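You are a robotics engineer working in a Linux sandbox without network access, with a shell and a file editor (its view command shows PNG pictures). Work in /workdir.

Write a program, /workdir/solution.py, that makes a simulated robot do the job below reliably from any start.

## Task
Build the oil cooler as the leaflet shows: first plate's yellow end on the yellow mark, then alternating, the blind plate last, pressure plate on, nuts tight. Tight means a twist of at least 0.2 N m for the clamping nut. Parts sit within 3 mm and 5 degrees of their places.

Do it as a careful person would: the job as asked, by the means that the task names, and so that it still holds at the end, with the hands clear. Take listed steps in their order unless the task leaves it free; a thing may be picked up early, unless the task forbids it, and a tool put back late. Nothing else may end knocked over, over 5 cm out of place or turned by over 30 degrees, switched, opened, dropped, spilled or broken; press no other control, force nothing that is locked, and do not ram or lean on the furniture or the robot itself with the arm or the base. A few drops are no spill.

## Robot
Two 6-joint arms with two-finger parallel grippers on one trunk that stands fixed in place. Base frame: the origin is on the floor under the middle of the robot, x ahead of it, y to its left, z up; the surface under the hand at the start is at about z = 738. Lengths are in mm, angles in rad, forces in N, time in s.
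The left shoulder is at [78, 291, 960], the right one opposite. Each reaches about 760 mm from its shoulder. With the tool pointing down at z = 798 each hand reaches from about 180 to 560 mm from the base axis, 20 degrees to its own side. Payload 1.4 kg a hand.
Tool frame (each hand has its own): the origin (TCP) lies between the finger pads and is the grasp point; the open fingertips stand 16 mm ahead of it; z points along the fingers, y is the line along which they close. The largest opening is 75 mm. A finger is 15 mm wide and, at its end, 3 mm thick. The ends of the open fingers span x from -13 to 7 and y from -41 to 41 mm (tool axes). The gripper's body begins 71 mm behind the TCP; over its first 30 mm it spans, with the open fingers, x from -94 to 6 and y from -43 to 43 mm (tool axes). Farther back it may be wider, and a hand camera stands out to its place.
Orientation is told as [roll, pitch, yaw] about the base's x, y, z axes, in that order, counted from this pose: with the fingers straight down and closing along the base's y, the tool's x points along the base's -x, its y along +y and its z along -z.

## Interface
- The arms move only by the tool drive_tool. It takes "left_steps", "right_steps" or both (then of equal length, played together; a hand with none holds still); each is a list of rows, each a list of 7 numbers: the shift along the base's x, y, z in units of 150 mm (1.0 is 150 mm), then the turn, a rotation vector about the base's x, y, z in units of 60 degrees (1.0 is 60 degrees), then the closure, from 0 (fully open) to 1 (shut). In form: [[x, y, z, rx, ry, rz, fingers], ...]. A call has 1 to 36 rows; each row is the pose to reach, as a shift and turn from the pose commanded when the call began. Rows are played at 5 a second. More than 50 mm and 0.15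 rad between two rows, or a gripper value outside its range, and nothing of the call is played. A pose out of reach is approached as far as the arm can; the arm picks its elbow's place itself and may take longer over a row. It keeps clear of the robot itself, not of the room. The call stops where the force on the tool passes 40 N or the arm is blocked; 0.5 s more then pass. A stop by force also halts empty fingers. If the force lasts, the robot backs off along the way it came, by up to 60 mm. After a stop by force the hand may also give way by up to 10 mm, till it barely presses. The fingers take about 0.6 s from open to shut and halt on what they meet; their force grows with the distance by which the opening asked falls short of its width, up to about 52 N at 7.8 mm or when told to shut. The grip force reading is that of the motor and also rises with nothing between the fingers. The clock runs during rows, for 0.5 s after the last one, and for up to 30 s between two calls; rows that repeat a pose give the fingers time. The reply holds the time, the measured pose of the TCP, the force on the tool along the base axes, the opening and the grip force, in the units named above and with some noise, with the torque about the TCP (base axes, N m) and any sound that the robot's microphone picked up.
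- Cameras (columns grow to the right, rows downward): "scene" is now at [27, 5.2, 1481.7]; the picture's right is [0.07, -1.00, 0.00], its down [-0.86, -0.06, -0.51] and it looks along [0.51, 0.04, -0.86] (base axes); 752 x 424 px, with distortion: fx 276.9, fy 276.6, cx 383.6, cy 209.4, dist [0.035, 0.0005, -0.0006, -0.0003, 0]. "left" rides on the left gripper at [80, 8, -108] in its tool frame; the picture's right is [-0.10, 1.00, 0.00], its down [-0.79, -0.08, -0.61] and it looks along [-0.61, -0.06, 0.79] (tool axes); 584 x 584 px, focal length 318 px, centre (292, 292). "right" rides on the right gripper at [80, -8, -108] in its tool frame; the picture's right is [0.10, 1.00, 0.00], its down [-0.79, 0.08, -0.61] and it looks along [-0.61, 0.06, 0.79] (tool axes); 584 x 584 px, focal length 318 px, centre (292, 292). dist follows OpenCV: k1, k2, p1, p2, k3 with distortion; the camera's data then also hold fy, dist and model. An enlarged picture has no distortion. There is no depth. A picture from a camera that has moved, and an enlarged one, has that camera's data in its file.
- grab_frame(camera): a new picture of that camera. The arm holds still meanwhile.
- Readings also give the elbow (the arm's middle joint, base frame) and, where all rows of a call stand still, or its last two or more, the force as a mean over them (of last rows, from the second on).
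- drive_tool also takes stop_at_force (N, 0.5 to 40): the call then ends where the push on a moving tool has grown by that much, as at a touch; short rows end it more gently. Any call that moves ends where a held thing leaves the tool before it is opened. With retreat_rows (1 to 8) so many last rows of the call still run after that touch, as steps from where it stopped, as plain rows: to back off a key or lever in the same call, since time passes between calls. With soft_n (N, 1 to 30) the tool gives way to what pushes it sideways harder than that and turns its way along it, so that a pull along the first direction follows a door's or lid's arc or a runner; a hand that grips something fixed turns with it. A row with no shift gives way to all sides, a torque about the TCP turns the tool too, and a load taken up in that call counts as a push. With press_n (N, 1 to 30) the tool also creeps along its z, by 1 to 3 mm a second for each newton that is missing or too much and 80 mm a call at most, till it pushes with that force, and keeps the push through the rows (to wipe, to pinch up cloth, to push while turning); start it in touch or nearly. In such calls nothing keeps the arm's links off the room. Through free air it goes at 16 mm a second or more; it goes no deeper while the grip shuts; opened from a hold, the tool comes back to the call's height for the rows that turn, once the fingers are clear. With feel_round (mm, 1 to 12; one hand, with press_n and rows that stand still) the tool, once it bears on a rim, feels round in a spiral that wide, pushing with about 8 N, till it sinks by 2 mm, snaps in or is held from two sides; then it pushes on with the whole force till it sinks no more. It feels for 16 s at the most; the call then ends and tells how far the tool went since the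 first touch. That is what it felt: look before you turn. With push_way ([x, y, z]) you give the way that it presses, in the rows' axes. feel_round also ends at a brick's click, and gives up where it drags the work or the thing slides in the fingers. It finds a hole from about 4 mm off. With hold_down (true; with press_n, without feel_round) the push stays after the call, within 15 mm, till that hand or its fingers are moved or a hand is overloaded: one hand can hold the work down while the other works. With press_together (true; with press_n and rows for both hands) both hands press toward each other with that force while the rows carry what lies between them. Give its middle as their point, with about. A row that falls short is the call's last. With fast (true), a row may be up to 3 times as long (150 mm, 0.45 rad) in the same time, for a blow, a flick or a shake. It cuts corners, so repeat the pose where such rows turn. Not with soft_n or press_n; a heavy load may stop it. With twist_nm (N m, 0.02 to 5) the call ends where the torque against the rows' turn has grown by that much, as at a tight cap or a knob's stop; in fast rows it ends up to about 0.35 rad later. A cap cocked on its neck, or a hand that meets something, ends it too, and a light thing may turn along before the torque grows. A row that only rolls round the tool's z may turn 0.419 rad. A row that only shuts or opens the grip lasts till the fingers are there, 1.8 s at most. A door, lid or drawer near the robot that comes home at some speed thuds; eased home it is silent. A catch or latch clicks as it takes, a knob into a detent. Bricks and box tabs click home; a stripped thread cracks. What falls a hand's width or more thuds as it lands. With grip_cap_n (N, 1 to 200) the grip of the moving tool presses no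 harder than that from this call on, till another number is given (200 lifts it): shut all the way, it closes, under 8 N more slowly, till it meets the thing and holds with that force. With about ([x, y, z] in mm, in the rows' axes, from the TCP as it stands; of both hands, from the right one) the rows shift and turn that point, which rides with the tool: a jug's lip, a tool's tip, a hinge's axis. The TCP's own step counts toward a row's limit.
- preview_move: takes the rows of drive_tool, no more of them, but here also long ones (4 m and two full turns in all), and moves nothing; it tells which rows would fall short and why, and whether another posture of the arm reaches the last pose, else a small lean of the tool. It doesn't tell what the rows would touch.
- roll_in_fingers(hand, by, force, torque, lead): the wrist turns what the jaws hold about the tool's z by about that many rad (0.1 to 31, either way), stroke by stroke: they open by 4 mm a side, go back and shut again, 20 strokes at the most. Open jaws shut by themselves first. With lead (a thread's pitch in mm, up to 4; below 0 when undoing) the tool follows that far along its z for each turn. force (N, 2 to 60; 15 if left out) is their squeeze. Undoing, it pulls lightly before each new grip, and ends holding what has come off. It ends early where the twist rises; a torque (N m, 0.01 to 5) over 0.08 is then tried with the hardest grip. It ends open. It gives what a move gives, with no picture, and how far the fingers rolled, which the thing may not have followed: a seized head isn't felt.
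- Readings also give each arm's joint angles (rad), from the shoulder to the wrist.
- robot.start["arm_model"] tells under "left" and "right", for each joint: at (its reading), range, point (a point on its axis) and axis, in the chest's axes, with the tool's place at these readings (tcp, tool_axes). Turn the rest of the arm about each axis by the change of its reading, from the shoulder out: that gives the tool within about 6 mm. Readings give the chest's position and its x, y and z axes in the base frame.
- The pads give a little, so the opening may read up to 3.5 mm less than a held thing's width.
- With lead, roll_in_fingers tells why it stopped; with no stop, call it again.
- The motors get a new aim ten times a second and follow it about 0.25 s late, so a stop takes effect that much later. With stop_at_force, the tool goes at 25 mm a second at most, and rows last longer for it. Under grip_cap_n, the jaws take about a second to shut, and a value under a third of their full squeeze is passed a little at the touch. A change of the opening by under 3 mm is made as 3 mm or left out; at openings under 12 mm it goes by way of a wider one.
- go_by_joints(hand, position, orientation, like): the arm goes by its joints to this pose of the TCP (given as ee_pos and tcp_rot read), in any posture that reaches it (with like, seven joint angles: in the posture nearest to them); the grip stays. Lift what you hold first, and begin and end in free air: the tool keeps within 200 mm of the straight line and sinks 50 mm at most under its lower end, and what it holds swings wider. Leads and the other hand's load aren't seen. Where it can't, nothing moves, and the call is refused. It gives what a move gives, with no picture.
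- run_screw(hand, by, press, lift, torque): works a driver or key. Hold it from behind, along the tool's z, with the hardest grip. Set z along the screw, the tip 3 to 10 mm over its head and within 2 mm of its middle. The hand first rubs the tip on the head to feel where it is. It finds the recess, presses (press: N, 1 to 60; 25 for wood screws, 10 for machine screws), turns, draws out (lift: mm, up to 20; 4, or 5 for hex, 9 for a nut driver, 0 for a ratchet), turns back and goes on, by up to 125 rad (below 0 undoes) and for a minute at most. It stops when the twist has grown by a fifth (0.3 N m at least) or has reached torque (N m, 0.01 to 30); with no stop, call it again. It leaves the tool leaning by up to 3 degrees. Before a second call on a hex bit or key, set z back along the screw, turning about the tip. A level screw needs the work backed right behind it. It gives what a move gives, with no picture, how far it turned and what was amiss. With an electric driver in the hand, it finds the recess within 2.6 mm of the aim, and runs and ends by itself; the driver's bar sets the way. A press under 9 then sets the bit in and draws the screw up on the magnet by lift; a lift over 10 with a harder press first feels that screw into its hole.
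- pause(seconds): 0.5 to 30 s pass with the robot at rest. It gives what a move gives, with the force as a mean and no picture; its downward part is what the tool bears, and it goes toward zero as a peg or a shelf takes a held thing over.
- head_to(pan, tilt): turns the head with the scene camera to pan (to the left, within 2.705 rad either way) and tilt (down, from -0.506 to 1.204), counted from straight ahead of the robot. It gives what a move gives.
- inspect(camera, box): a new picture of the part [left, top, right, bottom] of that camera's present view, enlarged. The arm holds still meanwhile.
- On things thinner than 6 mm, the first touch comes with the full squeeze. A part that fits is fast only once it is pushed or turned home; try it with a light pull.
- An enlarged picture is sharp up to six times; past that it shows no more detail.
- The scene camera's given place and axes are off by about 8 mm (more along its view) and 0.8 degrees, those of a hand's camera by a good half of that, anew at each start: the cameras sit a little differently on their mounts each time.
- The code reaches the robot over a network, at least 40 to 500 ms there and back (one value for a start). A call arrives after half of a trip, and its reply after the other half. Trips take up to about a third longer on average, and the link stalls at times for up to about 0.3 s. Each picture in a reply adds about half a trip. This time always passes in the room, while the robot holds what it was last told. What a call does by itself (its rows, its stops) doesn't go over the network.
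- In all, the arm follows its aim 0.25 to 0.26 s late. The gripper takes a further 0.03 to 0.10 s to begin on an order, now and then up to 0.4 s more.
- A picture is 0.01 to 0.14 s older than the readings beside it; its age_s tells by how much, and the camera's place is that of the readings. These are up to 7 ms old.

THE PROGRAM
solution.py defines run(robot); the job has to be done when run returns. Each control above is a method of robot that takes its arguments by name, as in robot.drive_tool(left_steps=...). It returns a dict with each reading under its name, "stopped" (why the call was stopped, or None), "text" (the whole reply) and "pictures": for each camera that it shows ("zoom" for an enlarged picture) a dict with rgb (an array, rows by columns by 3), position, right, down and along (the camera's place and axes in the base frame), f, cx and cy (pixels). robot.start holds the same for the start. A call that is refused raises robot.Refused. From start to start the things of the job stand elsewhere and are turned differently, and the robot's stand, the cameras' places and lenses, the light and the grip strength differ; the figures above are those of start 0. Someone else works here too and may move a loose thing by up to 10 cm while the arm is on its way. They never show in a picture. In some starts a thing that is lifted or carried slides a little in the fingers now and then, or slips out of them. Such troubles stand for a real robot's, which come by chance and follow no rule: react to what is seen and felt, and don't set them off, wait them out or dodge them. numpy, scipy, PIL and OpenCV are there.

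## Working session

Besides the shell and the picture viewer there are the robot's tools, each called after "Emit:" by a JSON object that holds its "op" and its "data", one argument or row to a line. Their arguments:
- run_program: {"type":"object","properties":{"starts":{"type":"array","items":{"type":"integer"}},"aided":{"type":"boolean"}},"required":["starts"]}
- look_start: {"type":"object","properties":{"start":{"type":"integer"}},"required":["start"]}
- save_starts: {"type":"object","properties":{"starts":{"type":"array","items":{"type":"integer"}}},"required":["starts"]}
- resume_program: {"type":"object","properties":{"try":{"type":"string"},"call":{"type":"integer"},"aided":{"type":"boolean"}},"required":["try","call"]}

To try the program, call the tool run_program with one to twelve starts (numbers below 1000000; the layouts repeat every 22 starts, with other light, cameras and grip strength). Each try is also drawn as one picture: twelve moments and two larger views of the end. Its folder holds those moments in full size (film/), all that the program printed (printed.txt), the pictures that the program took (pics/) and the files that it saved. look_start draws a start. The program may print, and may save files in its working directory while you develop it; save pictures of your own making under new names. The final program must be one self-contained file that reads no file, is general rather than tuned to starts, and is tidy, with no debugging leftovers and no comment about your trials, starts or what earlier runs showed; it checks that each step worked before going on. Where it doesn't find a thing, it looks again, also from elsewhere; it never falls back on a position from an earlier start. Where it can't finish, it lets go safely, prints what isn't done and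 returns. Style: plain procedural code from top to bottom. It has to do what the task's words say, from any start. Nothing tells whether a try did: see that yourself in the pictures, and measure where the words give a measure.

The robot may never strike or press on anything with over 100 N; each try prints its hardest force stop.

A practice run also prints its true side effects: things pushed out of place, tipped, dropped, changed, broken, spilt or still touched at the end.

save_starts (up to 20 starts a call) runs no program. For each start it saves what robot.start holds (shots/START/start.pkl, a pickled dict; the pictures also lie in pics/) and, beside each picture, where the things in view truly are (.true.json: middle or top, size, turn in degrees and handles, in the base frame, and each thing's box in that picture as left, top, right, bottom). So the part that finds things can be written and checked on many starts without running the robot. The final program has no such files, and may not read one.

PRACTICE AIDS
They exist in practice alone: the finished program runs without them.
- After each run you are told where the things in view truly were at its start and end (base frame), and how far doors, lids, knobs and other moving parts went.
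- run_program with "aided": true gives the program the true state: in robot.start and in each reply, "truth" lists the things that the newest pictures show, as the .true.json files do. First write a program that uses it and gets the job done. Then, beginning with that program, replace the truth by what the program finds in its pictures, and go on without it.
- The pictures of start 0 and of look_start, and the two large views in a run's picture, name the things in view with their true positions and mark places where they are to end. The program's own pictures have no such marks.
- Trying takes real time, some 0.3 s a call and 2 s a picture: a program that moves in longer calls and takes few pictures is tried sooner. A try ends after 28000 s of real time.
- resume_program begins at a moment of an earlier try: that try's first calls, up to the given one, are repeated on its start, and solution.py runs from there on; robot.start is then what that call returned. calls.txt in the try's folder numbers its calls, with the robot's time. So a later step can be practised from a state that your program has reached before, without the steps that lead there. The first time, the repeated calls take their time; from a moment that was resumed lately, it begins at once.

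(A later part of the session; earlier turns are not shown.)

```bash
cd /workdir && ls && wc -l src/* && cat src/a_geometry.py src/b_vision.py
```

```text
build.sh
dev
pics
runs
shots
solution.py
src
start0
  148 src/a_geometry.py
  328 src/b_vision.py
  173 src/c_motion.py
  224 src/d_looking.py
  191 src/e_planning.py
  231 src/f_handling.py
  141 src/g_nuts.py
  111 src/h_job.py
   47 src/z_debug.py
 1594 total
"""Builds the plate oil cooler: eight channel plates, the blind plate, the pressure plate and four nuts.

Lengths are in mm and poses are 4 x 4 matrices. A part's frame lies in the middle of its top face, with x toward its
yellow end and z up. The arms are first calibrated against the cooler's base; after that every part is found with the
head camera, measured again with the hand camera, and checked once it has been put in place.
"""
import contextlib
import functools
import itertools

import cv2
import numpy as np
from numpy.linalg import inv, norm
from scipy.optimize import least_squares
from scipy.spatial.transform import Rotation

SIDE = {"left": 1.0, "right": -1.0}
OTHER = {"left": "right", "right": "left"}
DOWN = np.diag([-1.0, 1.0, -1.0])
DEG = np.pi / 180
TIP = 12.3                  # fingertips ahead of the TCP
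BASE_HEIGHT = 52.0          # top of the cooler's base over the table
RAIL_HEIGHT = 14.0
PLATE_ON_RAILS = 16.0       # top of a plate's sheet over the table
PLATE_STEP = 4.0
COVER_THICKNESS = 8.0
NUT_HEIGHT = 16.0
KNURL_HEIGHT = 12.0         # the nut's wide upper part; a narrower collar is under it
KNURL_RADIUS = 12.8
COLLAR_RADIUS = 9.2
COVER_TOP = 9 * PLATE_STEP + COVER_THICKNESS
PIN_HEIGHT = 64.0
STUD_HEIGHT = 57.2
ON_TIPS = {"plate": PIN_HEIGHT + 2, "cover": PIN_HEIGHT + COVER_THICKNESS, "nut": STUD_HEIGHT + NUT_HEIGHT}
PINS = [(89.0, 0.0), (-89.0, 0.0)]
STUDS = [(52.0, 37.0), (-52.0, -37.0), (-52.0, 37.0), (52.0, -37.0)]
BODIES = {"plate": [((-95, -29, -2), (95, 29, 2))],       # the boxes that a part fills, by two corners each
          "cover": [((-107, -48, -COVER_THICKNESS), (107, 48, 0)), ((-20, -7, 0), (20, 7, 26))],
          "nut": [((-12, -12, -NUT_HEIGHT), (12, 12, 0))]}

world = {}                  # the robot, the base's pose, the head camera's correction, the parts seen last
arms = {}                   # for each hand: its readings, its commanded pose and its calibration


# ---------------------------------------------------------------- geometry

def rot(vector):
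    return cv2.Rodrigues(np.array(vector, float))[0]


def rotvec(R):
    return Rotation.from_matrix(R).as_rotvec()


def rx(angle):
    return rot([angle, 0, 0])


def ry(angle):
    return rot([0, angle, 0])


def rz(angle):
    return rot([0, 0, angle])


def pose(place=(0, 0, 0), R=np.eye(3)):
    T = np.eye(4)
    T[:3, :3], T[:3, 3] = R, place
    return T


def raised(T, height):
    return pose([0, 0, height]) @ T


def heading(T):
    return np.arctan2(T[1, 0], T[0, 0])


def levelled(T):
    return pose(T[:3, 3], rz(heading(T)))


def apply(T, points):
    return np.asarray(points, float) @ T[:3, :3].T + T[:3, 3]


def nudge(T, change):
    return T @ pose(change[:3], rot(change[3:]))


def gap(A, B):
    """The shift and turn that lead from A to B, in A's axes."""
    D = inv(A) @ B
    return np.r_[D[:3, 3], rotvec(D[:3, :3])]


def corners(low, high):
    return list(itertools.product(*zip(low, high)))


def tilt_of(T):
    return np.arccos(np.clip(T[2, 2], -1, 1))


def resting_nut(spot, R):
    """The pose of a nut with the axes R that touches the floor, with the middle of its knurl over a spot there."""
    rims = [(KNURL_RADIUS, 0), (KNURL_RADIUS, KNURL_HEIGHT), (COLLAR_RADIUS, NUT_HEIGHT)]
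    height = max(radius * np.sin(tilt_of(R)) + depth * R[2, 2] for radius, depth in rims)
    return pose(np.add(spot, [*R[:2, 2] * KNURL_HEIGHT / 2, height]), R)


def unit(vectors):
    return vectors / (norm(vectors, axis=-1, keepdims=True) + 1e-12)


def forward(hand, q):
    """The tool's pose for six joint angles."""
    s, forearm = SIDE[hand], 1.811 - q[1] - q[2]
    pitch = ry(q[1] + q[2] + q[3] - np.pi)
    R = pitch @ rx(s * (q[4] - np.pi / 2)) @ rz(s * q[5]) @ DOWN
    wrist = [20 + 264 * np.sin(q[1]) + 252.2 * np.cos(forearm), 0, 264 * np.cos(q[1]) + 252.2 * np.sin(forearm)]
    return pose([60, 300 * s, 960], rz(-s * q[0])) @ pose(wrist - 74 * pitch[:, 2] + R @ [44, 0, 166.3], R)


def inverse(hand, T):
    """The joint angles for a pose of the tool, and how many mm the arm could stretch further."""
    s, R = SIDE[hand], T[:3, :3]
    wrist = T[:3, 3] - R @ [44, 0, 166.3] - [60, 300 * s, 960]
    azimuth = np.arctan2(wrist[1], wrist[0])
    M = rz(-azimuth) @ R @ DOWN
    pitch, lean, roll = np.arctan2(M[0, 2], M[2, 2]), -np.arcsin(M[1, 2]), np.arctan2(M[1, 0], M[1, 1])
    out, up = np.hypot(wrist[0], wrist[1]) - 20 + 74 * np.sin(pitch), wrist[2] + 74 * np.cos(pitch)
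    span = np.hypot(out, up)
    bend = np.arccos(np.clip((span ** 2 - 264 ** 2 - 252.2 ** 2) / (2 * 264 * 252.2), -1, 1))
    rise = np.arctan2(up, out) + np.arctan2(252.2 * np.sin(bend), 264 + 252.2 * np.cos(bend))
    shoulder, elbow = np.pi / 2 - rise, 1.811 - np.pi / 2 + bend
    q = [-s * azimuth, shoulder, elbow, pitch + np.pi - shoulder - elbow, np.pi / 2 + s * lean, s * roll]
    return np.array(q), 516.2 - span


def spare_reach(hand, T):
    """How far a pose lies within the arm's stretch and the wrist's limits; below zero it is out of reach."""
    q, stretch = inverse(hand, T)
    q = q - arms[hand]["offsets"]
    return min(stretch - 5, 200 * (1.48 - abs(q[3])), 200 * (2.02 - abs(q[5])))


# ---------------------------------------------------------------- edge models of the parts

BLUE, YELLOW, LINE, DARK, ANY = range(5)    # what lies on the inner side of an edge


def stroke(points, kind, z=0.0, wall=0, step=4.0):
    """Samples along a polyline with its inside on the left: place, direction, kind, whether a wall drops from it."""
    points = np.array([list(p) + [z] * (3 - len(p)) for p in points], float)
    rows = []
    for a, b in zip(points[:-1], points[1:]):
        n = max(1, int(norm(b - a) / step))
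        rows += [[*(a + (b - a) * (i + 0.5) / n), *unit(b - a), kind, wall] for i in range(n)]
    return np.array(rows)


def circle(x, y, z, radius, kind, n=12, way=1, wall=0):
    angles = np.arange(n) * 2 * np.pi / n
    return np.array([[x + radius * c, y + radius * s, z, -s * way, c * way, 0, kind, wall]
                     for c, s in zip(np.cos(angles), np.sin(angles))])


def shape(edges, posts=(), boxes=()):
    """A model: edge samples, round posts (x, y, profile by radius and height) and boxes that hide things."""
    return dict(edges=np.vstack(edges), posts=posts, boxes=boxes)


def base_shape(top=None, with_top=True):
    """The cooler's base. A top part, given as (kind, pose), hides what is under it and may lend its own edges."""
    edges = [stroke([(84, 50), (-105, 50), (-110, 45), (-110, -45), (-105, -50), (84, -50)], BLUE, wall=1, step=5),
             stroke([(84, -50), (84, 50)], BLUE),
             stroke([(84, -50), (110, -50), (110, 50), (84, 50)], YELLOW, wall=1)]
    edges += [circle(x, y, PIN_HEIGHT, 1.5, ANY, 6) for x, y in PINS]
    edges += [circle(x, y, STUD_HEIGHT, 2.15, ANY, 6) for x, y in STUDS]
    posts = [(x, y, [(4.4, 20), (4.4, 52), (1.5, PIN_HEIGHT)]) for x, y in PINS]
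    posts += [(x, y, [(4, 25), (4, 53), (2.15, STUD_HEIGHT)]) for x, y in STUDS]
    if top is None:
        return shape(edges + [circle(x, y, 0, 7.2, BLUE, 10, -1) for x in (67, -67) for y in (14.5, -14.5)], posts)
    kind, T = top
    if with_top:
        own = SHAPES["fitted cover" if kind == "cover" else kind]["edges"]
        edges.append(np.c_[apply(T, own[:, :3]), own[:, 3:6] @ T[:3, :3].T, own[:, 6:]])
    (low, high), *handle = BODIES[kind]
    boxes = [((*low[:2], -1), (*high[:2], T[2, 3] - 1.5))] + [np.add(box, [0, 0, T[2, 3]]) for box in handle]
    boxes += [((x - 12, y - 12, 0), (x + 12, y + 12, STUD_HEIGHT + 5)) for x, y in world["studs taken"]]
    return shape(edges, posts, boxes)


def plate_shape():
    gasket = [(0, -26), (53.3, -26), (53.3, -8), (60.3, -1), (79.5, 6), (79.5, 20), (74, 26), (0, 26)]
    end = [(78, -29), (91, -29), (95, -25), (95, -5.4), (83.6, -5.4), (83.6, 5.4), (95, 5.4), (95, 25), (91, 29),
           (78, 29)]
    return shape([stroke(gasket, LINE, 0.8), stroke([(-x, y) for x, y in gasket], LINE, 0.8),
                  circle(67, -14.5, 0.8, 9.7, LINE, 16), circle(-67, -14.5, 0.8, 9.7, LINE, 16),
                  stroke([(56, 24), (56, -3)], YELLOW), stroke([(56, -29)] + end + [(56, 29)], YELLOW, wall=1),
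                  stroke([(-x, -y) for x, y in end], ANY, wall=1)])


def cover_shape(fitted):
    """The pressure plate. Once it is fitted, its holes are filled and its lower rim stands out."""
    rims = [s * np.array([(-103, -48), (103, -48), (107, -44), (107, 44), (103, 48)]) for s in (1, -1)]
    edges = [stroke(rim, BLUE, wall=1, step=5) for rim in rims]
    if fitted:
        return shape(edges + [stroke(1.001 * rim, ANY, -COVER_THICKNESS, step=5) for rim in rims])
    edges += [circle(x, y, 0, 4.85, BLUE, way=-1) for x, y in PINS]
    return shape(edges + [circle(x, y, 0, 4.4, BLUE, way=-1) for x, y in STUDS])


def nut_shape(pic, T):
    """A nut at T as this picture shows it: the outlines of its knurl and collar, and the face that is in view."""
    eye, edges = apply(inv(T), pic["pose"][:3, 3]), []
    for radius, end in ((KNURL_RADIUS, 0), (COLLAR_RADIUS, -NUT_HEIGHT)):
        rims = np.vstack([circle(0, 0, z, radius, ANY, int(3 * radius))[:, :3] for z in (end, -KNURL_HEIGHT)])
        hull = cv2.convexHull(np.float32(project(pic, T, rims)), returnPoints=False).ravel()
        edges.append(stroke(rims[np.r_[hull, hull[0]]], ANY, step=2))
    if eye[2] > -KNURL_HEIGHT:
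        collar = edges[1][:, :3]
        passing = collar - (eye - collar) * (KNURL_HEIGHT + collar[:, 2:]) / (eye - collar)[:, 2:]
        edges[1] = edges[1][norm(passing[:, :2], axis=1) > KNURL_RADIUS + 2]
    if abs(unit(eye)[2]) > 0.2:
        way, face, mouth = (1, 0, 0) if eye[2] > 0 else (-1, -KNURL_HEIGHT, 1 - NUT_HEIGHT)
        rim = circle(0, 0, face, KNURL_RADIUS, ANY, 38)
        edges += [rim[rim[:, :2] @ unit(eye[:2]) > 2], circle(0, 0, mouth, 4.2, DARK, 24, way)]
    return shape(edges)


def finger_shape(opening):
    """The outline of both fingers as their own camera sees it, in the tool's frame."""
    rim = [(-31, 0, -22.3), (-25, 0, -12.3), (-18, 0, -2.3), (-10, 0, 7.7), (-3, 0, 14), (7, 0, 14), (7, 1.7, 14),
           (7, 6, -12.3), (7, 17.5, -42.3)]
    return shape([stroke([(x, s * (opening / 2 + y), z) for x, y, z in rim][::-s], DARK, step=1.5) for s in (1, -1)])


SHAPES = {"plate": plate_shape(), "cover": cover_shape(False), "fitted cover": cover_shape(True),
          "bore": shape([circle(0, 0, 0, 4.3, DARK, 48)])}


# ---------------------------------------------------------------- fitting models to pictures

def pixels(pic, points):
    """Where points, given in the camera's frame, lie in the picture."""
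    return points[..., :2] / np.maximum(points[..., 2:], 1.0) * pic["f"] + [pic["cx"] - 0.5, pic["cy"] - 0.5]


def project(pic, T, points):
    return pixels(pic, apply(inv(pic["pose"]) @ T, points))


def sample(image, at):
    at = at.astype(np.float32)
    return cv2.remap(image, at[..., 0], at[..., 1], cv2.INTER_LINEAR, borderMode=cv2.BORDER_REPLICATE)


def camera_pose(picture):
    axes = np.stack([picture["right"], picture["down"], picture["along"]], 1)
    return pose(picture["position"], Rotation.from_matrix(axes).as_matrix())


def prepare(picture, T):
    """A picture taken from the pose T, with a mask of the pixels that can be used."""
    free = np.zeros(picture["rgb"].shape[:2], np.uint8)
    free[2:-2, 2:-2] = 1
    return dict(picture, pose=T, free=free, image=cv2.GaussianBlur(picture["rgb"].astype(np.float32), (0, 0), 0.6))


def mask_out(pic, T, points):
    """The picture without what a convex body at T hides."""
    hull = cv2.convexHull(np.clip(project(pic, T, points), -5000, 5000).round().astype(np.int32))
    free = cv2.fillConvexPoly(pic["free"].copy(), hull, 0)
    return dict(pic, free=cv2.polylines(free, [hull], True, 0, 6))


def mask_gripper(pic, tool, opening):
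    for s in (1, -1):
        for part in ([(6, 0, TIP), (6, 2, TIP), (-5, 0, TIP), (-12, 0, 6), (6, 6, -14), (-27, 0, -14)],
                     [(6, 6, -14), (6, 0, -14), (-27, 0, -14), (6, 27, -56), (6, 0, -56), (-60, 0, -50)]):
            pic = mask_out(pic, tool, [(x, s * (opening / 2 + y), z) for x, y, z in part])
    return mask_out(pic, tool, corners((-94, -68, -110), (10, 68, -54)))


def visible_edges(model, eye):
    rows = [model["edges"]]
    for x, y, profile in model["posts"]:
        side = unit(np.array([y - eye[1], eye[0] - x]))
        rows += [stroke([(*((x, y) + s * radius * side), z) for radius, z in profile], ANY, step=3) for s in (1, -1)]
    edges = np.vstack(rows)
    for box in model["boxes"]:
        ray = unit(eye - edges[:, :3]) + 1e-9
        near, far = np.sort([(corner - edges[:, :3]) / ray for corner in np.array(box)], axis=0)
        edges = edges[far.min(1) < np.maximum(near.max(1), 0)]
    return edges


def match(pic, model, T, reach):
    """For the samples of a model at T (camera frame): place, normal, nearest fitting edge pixel and its weight."""
    eye = inv(T)[:3, 3]
    edges = visible_edges(model, eye)
    at = pixels(pic, apply(T, edges[:, :3]))
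    seen = sample(pic["free"], at[None])[0] > 0
    if seen.sum() < max(20, 0.2 * len(edges)):
        return None
    edges, at = edges[seen], at[seen]
    points, way, kind = edges[:, :3], edges[:, 3:6], edges[:, 6]
    outward = np.cross(way, [0, 0, 1.0])
    along = pixels(pic, apply(T, points + way)) - at
    normal = unit(along)[:, ::-1] * [-1, 1]
    width = np.abs(np.sum((pixels(pic, apply(T, points + outward)) - at) * normal, 1))
    across = np.where(kind == LINE, np.maximum(1.7 * width + 0.3, 1.3), 1.0)[:, None, None] * normal[:, None]
    steps = np.arange(-reach - 0.5, reach + 0.6, 0.5)
    line = at[:, None] + steps[:, None] * normal[:, None]
    inner, middle, outer = [sum(sample(pic["image"], line + k * across + j * along[:, None]) for j in (-0.7, 0, 0.7)) / 3
                            for k in (-1, 0, 1)]
    change = inner - outer
    bluer = change[..., 2] - change[..., 0]
    walled = ((edges[:, 7] > 0) & (np.sum(outward * unit(eye - points), 1) > 0.08))[:, None]
    contrast = np.choose(kind.astype(int)[:, None], [
        np.where(walled, change[..., 2], bluer), np.where(walled, change[..., 0], -bluer),
        np.minimum(inner.max(2), outer.max(2)) - middle.max(2), -change.mean(2), norm(change, axis=2) / 1.7])
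    contrast = contrast / (middle.mean((1, 2))[:, None] + 15)
    a, b, c = contrast[:, :-2], contrast[:, 1:-1], contrast[:, 2:]
    merit = np.where((b >= a) & (b > c) & (b > 0.04), b / (np.abs(b) + 0.3), 0) * np.exp(-(steps[1:-1] / reach) ** 2)
    best = np.arange(len(edges)), merit.argmax(1)
    a, b, c, found = a[best], b[best], c[best], merit[best] > 0
    offset = steps[1:-1][best[1]] + np.where(found, 0.25 * (c - a) / np.maximum(2 * b - a - c, 1e-6), 0)
    return points, normal, at + normal * offset[:, None], found * np.clip(b / 0.15, 0, 1)


def fit(pic, model, guess, slack, reaches=(12, 8, 5, 3, 2, 2)):
    """Pulls a model from its guessed pose onto the picture's edges; gives its pose and the share of edges found."""
    first = T = inv(pic["pose"]) @ guess
    prior = np.diag(1 / np.square(slack))
    for reach in reaches:
        matched = match(pic, model, T, reach)
        if matched is None:
            return guess, 0.0
        points, normal, found, weight = matched
        for _ in range(4):
            P = apply(T, points)
            miss = np.sum((found - pixels(pic, P)) * normal, 1)
            slope = np.c_[normal, -np.sum(normal * P[:, :2], 1) / P[:, 2]] * pic["f"] / P[:, 2:] @ T[:3, :3]
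            J = np.c_[slope, np.cross(points, slope)]
            w = weight / (1 + (miss / (0.35 * reach)) ** 2) ** 2 / (0.5 * reach) ** 2
            T = nudge(T, np.linalg.solve(J.T @ (J * w[:, None]) + prior, J.T @ (w * miss) + prior @ gap(T, first)))
    return pic["pose"] @ T, float(np.mean(weight * (np.abs(miss) < 0.5 * reaches[-1])))


def best_fit(pic, model, guesses, slack, reaches=(12, 8, 5, 3, 2, 2)):
    """The best of the fits from several guesses; it stops at the first one that is beyond doubt."""
    best = None, -1.0
    for guess in guesses:
        best = max(best, fit(pic, model, guess, slack, reaches), key=lambda result: result[1])
        if best[1] > 0.85:
            break
    return best


def along_sight(pic, T, height):
    """T moved along the line of sight until it lies that much higher."""
    sight = pic["pose"][:3, 3] - T[:3, 3]
    return pose(sight * height / sight[2]) @ T


def from_above(pic, T, half, scale):
    """The picture laid onto the plane z = 0 of T, rows along y and columns along x, and which of it is in view."""
    x, y = np.meshgrid(*[np.arange(-int(h / scale), int(h / scale) + 1) * scale for h in half])
    at = project(pic, T, np.dstack([x, y, 0 * x]))
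    blur = 0.4 * scale * pic["f"] / norm(T[:3, 3] - pic["pose"][:3, 3])
    return sample(cv2.GaussianBlur(pic["image"], (0, 0), blur), at), sample(pic["free"], at)


def peaks(score, scale, count, apart):
    """The highest separate cells of a map from above, and their shifts from its middle."""
    score, found = score.astype(np.float32), []
    while len(found) < count and score.max() > 0:
        row, col = np.unravel_index(score.argmax(), score.shape)
        found.append(((row, col), [(col - score.shape[1] // 2) * scale, (row - score.shape[0] // 2) * scale, 0]))
        cv2.circle(score, (int(col), int(row)), int(apart / scale), 0, -1)
    return found


def search(pic, model, T, radius, turns, count=1, scale=1.5):
    """The likeliest poses of a flat part in the plane of T, within radius (x, y) of it and at the given turns."""
    size = int(125 / scale)
    top, free = from_above(pic, T, np.add(radius, 125), scale)
    level = cv2.GaussianBlur(top.mean(2), (0, 0), 5) + 15
    gy, gx = np.gradient(cv2.GaussianBlur(top[..., 2] - top[..., 0], (0, 0), 0.7)) / level
    strength = np.hypot(gx, gy) + 0.1
    line = cv2.morphologyEx(top.max(2), cv2.MORPH_BLACKHAT, np.ones((5, 5))) / level
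    line = line / (line + 0.3)
    maps = [cv2.GaussianBlur((m * free).astype(np.float32), (0, 0), 1.3)
            for m in (gx / strength, gy / strength, 2 * (line - cv2.GaussianBlur(line, (0, 0), 4)))]
    edges = model["edges"][model["edges"][:, 6] != ANY]
    sign = (edges[:, 6] == BLUE) * 1.0 - (edges[:, 6] == YELLOW)
    scores = []
    for turn in turns:
        points, way = edges[:, :3] @ rz(turn).T, edges[:, 3:6] @ rz(turn).T
        cells = tuple(np.round(points[:, 1::-1] / scale).astype(int).T + size)
        total = 0
        for image, weight in zip(maps, (-way[:, 1] * sign, way[:, 0] * sign, edges[:, 6] == LINE)):
            if weight.any():
                stamp = np.zeros((2 * size + 1, 2 * size + 1), np.float32)
                np.add.at(stamp, cells, weight)
                total = total + cv2.matchTemplate(image, stamp, cv2.TM_CCORR)
        scores.append(total)
    which = np.argmax(scores, 0)
    return [T @ pose(shift, rz(turns[which[cell]])) for cell, shift in peaks(np.max(scores, 0), scale, count, 30)]


def search_bores(pic, T, radius, count):
    """Places in the plane of T where an even, brass-coloured ring surrounds a black hole."""
    top, free = from_above(pic, T, np.add(radius, 12), 1.0)
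    distance = np.hypot(*np.mgrid[-12:13, -12:13])

    def mean(image, low, high):
        band = ((distance >= low) & (distance <= high)).astype(np.float32)
        return cv2.filter2D(image, -1, band / band.sum())

    ring = mean(top, 6.5, 10.5)
    spread = np.sqrt(np.maximum(mean(top ** 2, 6.5, 10.5) - ring ** 2, 0).sum(2))
    score = 0.7 - (mean(top[..., 0], 0, 2.5) + 1.5 * spread + 3) / (ring[..., 0] + 3)
    score *= (ring[..., 2] < 0.75 * ring[..., 0]) & (mean(free.astype(np.float32), 0, 10.5) > 0.9)
    return [T @ pose(shift) for _, shift in peaks(score, 1.0, count, 20)]


def search_brass(pic, T, radius, count):
    """Places in the plane of T of patches as small as a nut that are more strongly coloured than their surroundings."""
    size = KNURL_RADIUS * pic["f"] / norm(T[:3, 3] - pic["pose"][:3, 3])
    red, _, blue = cv2.split(cv2.GaussianBlur(pic["image"], (0, 0), 0.1 * size))
    patches = cv2.morphologyEx((red - blue) / (red + blue + 10), cv2.MORPH_TOPHAT, np.ones((int(3 * size),) * 2))
    score, free = from_above(dict(pic, image=cv2.GaussianBlur(patches, (0, 0), 0.55 * size)), T, radius, 1.0)
    summits = score == cv2.dilate(score, np.ones((9, 9)))
    return [T @ pose(shift) for _, shift in peaks((score - 0.03) * summits * free, 1.0, count, 15)]


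def find_nut(pic, around, radius):
    """A nut that lies as the pose `around` does, within a radius of it: its pose and the quality of the fit."""
    if "slopes" not in pic:
        gy, gx = np.gradient(np.log(pic["image"] + 15), axis=(0, 1))
        slopes = ((gx + 1j * gy) ** 2).sum(2) / ((gx ** 2 + gy ** 2).sum(2) + 0.01) * pic["free"]
        pic["slopes"] = cv2.GaussianBlur(np.dstack([slopes.real, slopes.imag]), (0, 0), 1.0)
    edges, steps = nut_shape(pic, around)["edges"], np.arange(-radius, radius + 0.1, 0.8)
    shifts = np.array(list(itertools.product(steps, steps, (0,))))
    c, s = unit(project(pic, around, edges[:, :3] + edges[:, 3:6]) - project(pic, around, edges[:, :3])).T
    slopes = sample(pic["slopes"], project(pic, pose(), apply(around, edges[:, :3]) + shifts[:, None]))
    T = pose(shifts[np.argmax(slopes[..., 0] @ (s * s - c * c) - slopes[..., 1] @ (2 * c * s))]) @ around
    slack = [10, 10, 2] + [0.01] * 3 if abs(around[2, 2]) > 0.99 else [3] * 3 + [0.2] * 3
    for reaches in ((4, 3), (3, 2, 2)):
        T, quality = fit(pic, nut_shape(pic, T), T, slack, reaches)
    return T, quality


def is_blind(pic, T):
    """Whether the plate at T lacks the ports that a channel plate has inside its gasket."""
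    port, slack = shape([circle(0, 0, 0, 7.2, ANY, 24)]), (0.7, 0.7, 0.1, 0.001, 0.001, 0.001)
    return all(fit(pic, port, T @ pose([x, 14.5, 0]), slack, (3, 2, 2))[1] < 0.6 for x in (67, -67))


def find_lying(pic, kind, around, radius, turns, count):
    """Plates or covers near the plane of the pose `around`, as (pose, quality)."""
    model, found = SHAPES[kind], []
    for T in search(pic, model, around, radius, turns, count):
        guesses = [along_sight(pic, T, height) for height in (0, 4, -4, -14)]
        flat = best_fit(pic, model, guesses, (20, 20, 6, 0.008, 0.008, 0.1), (8, 5, 3, 2, 2))
        guesses = [flat[0]] + [T @ pose(R=ry(slope)) for slope in (0, 0.15, -0.15)] if flat[1] < 0.85 else []
        leaning = best_fit(pic, model, guesses, (20, 20, 15, 0.2, 0.2, 0.1), (12, 8, 8, 5, 3, 2, 2))
        found.append(leaning if leaning[1] > flat[1] + 0.07 else flat)
    return found
```

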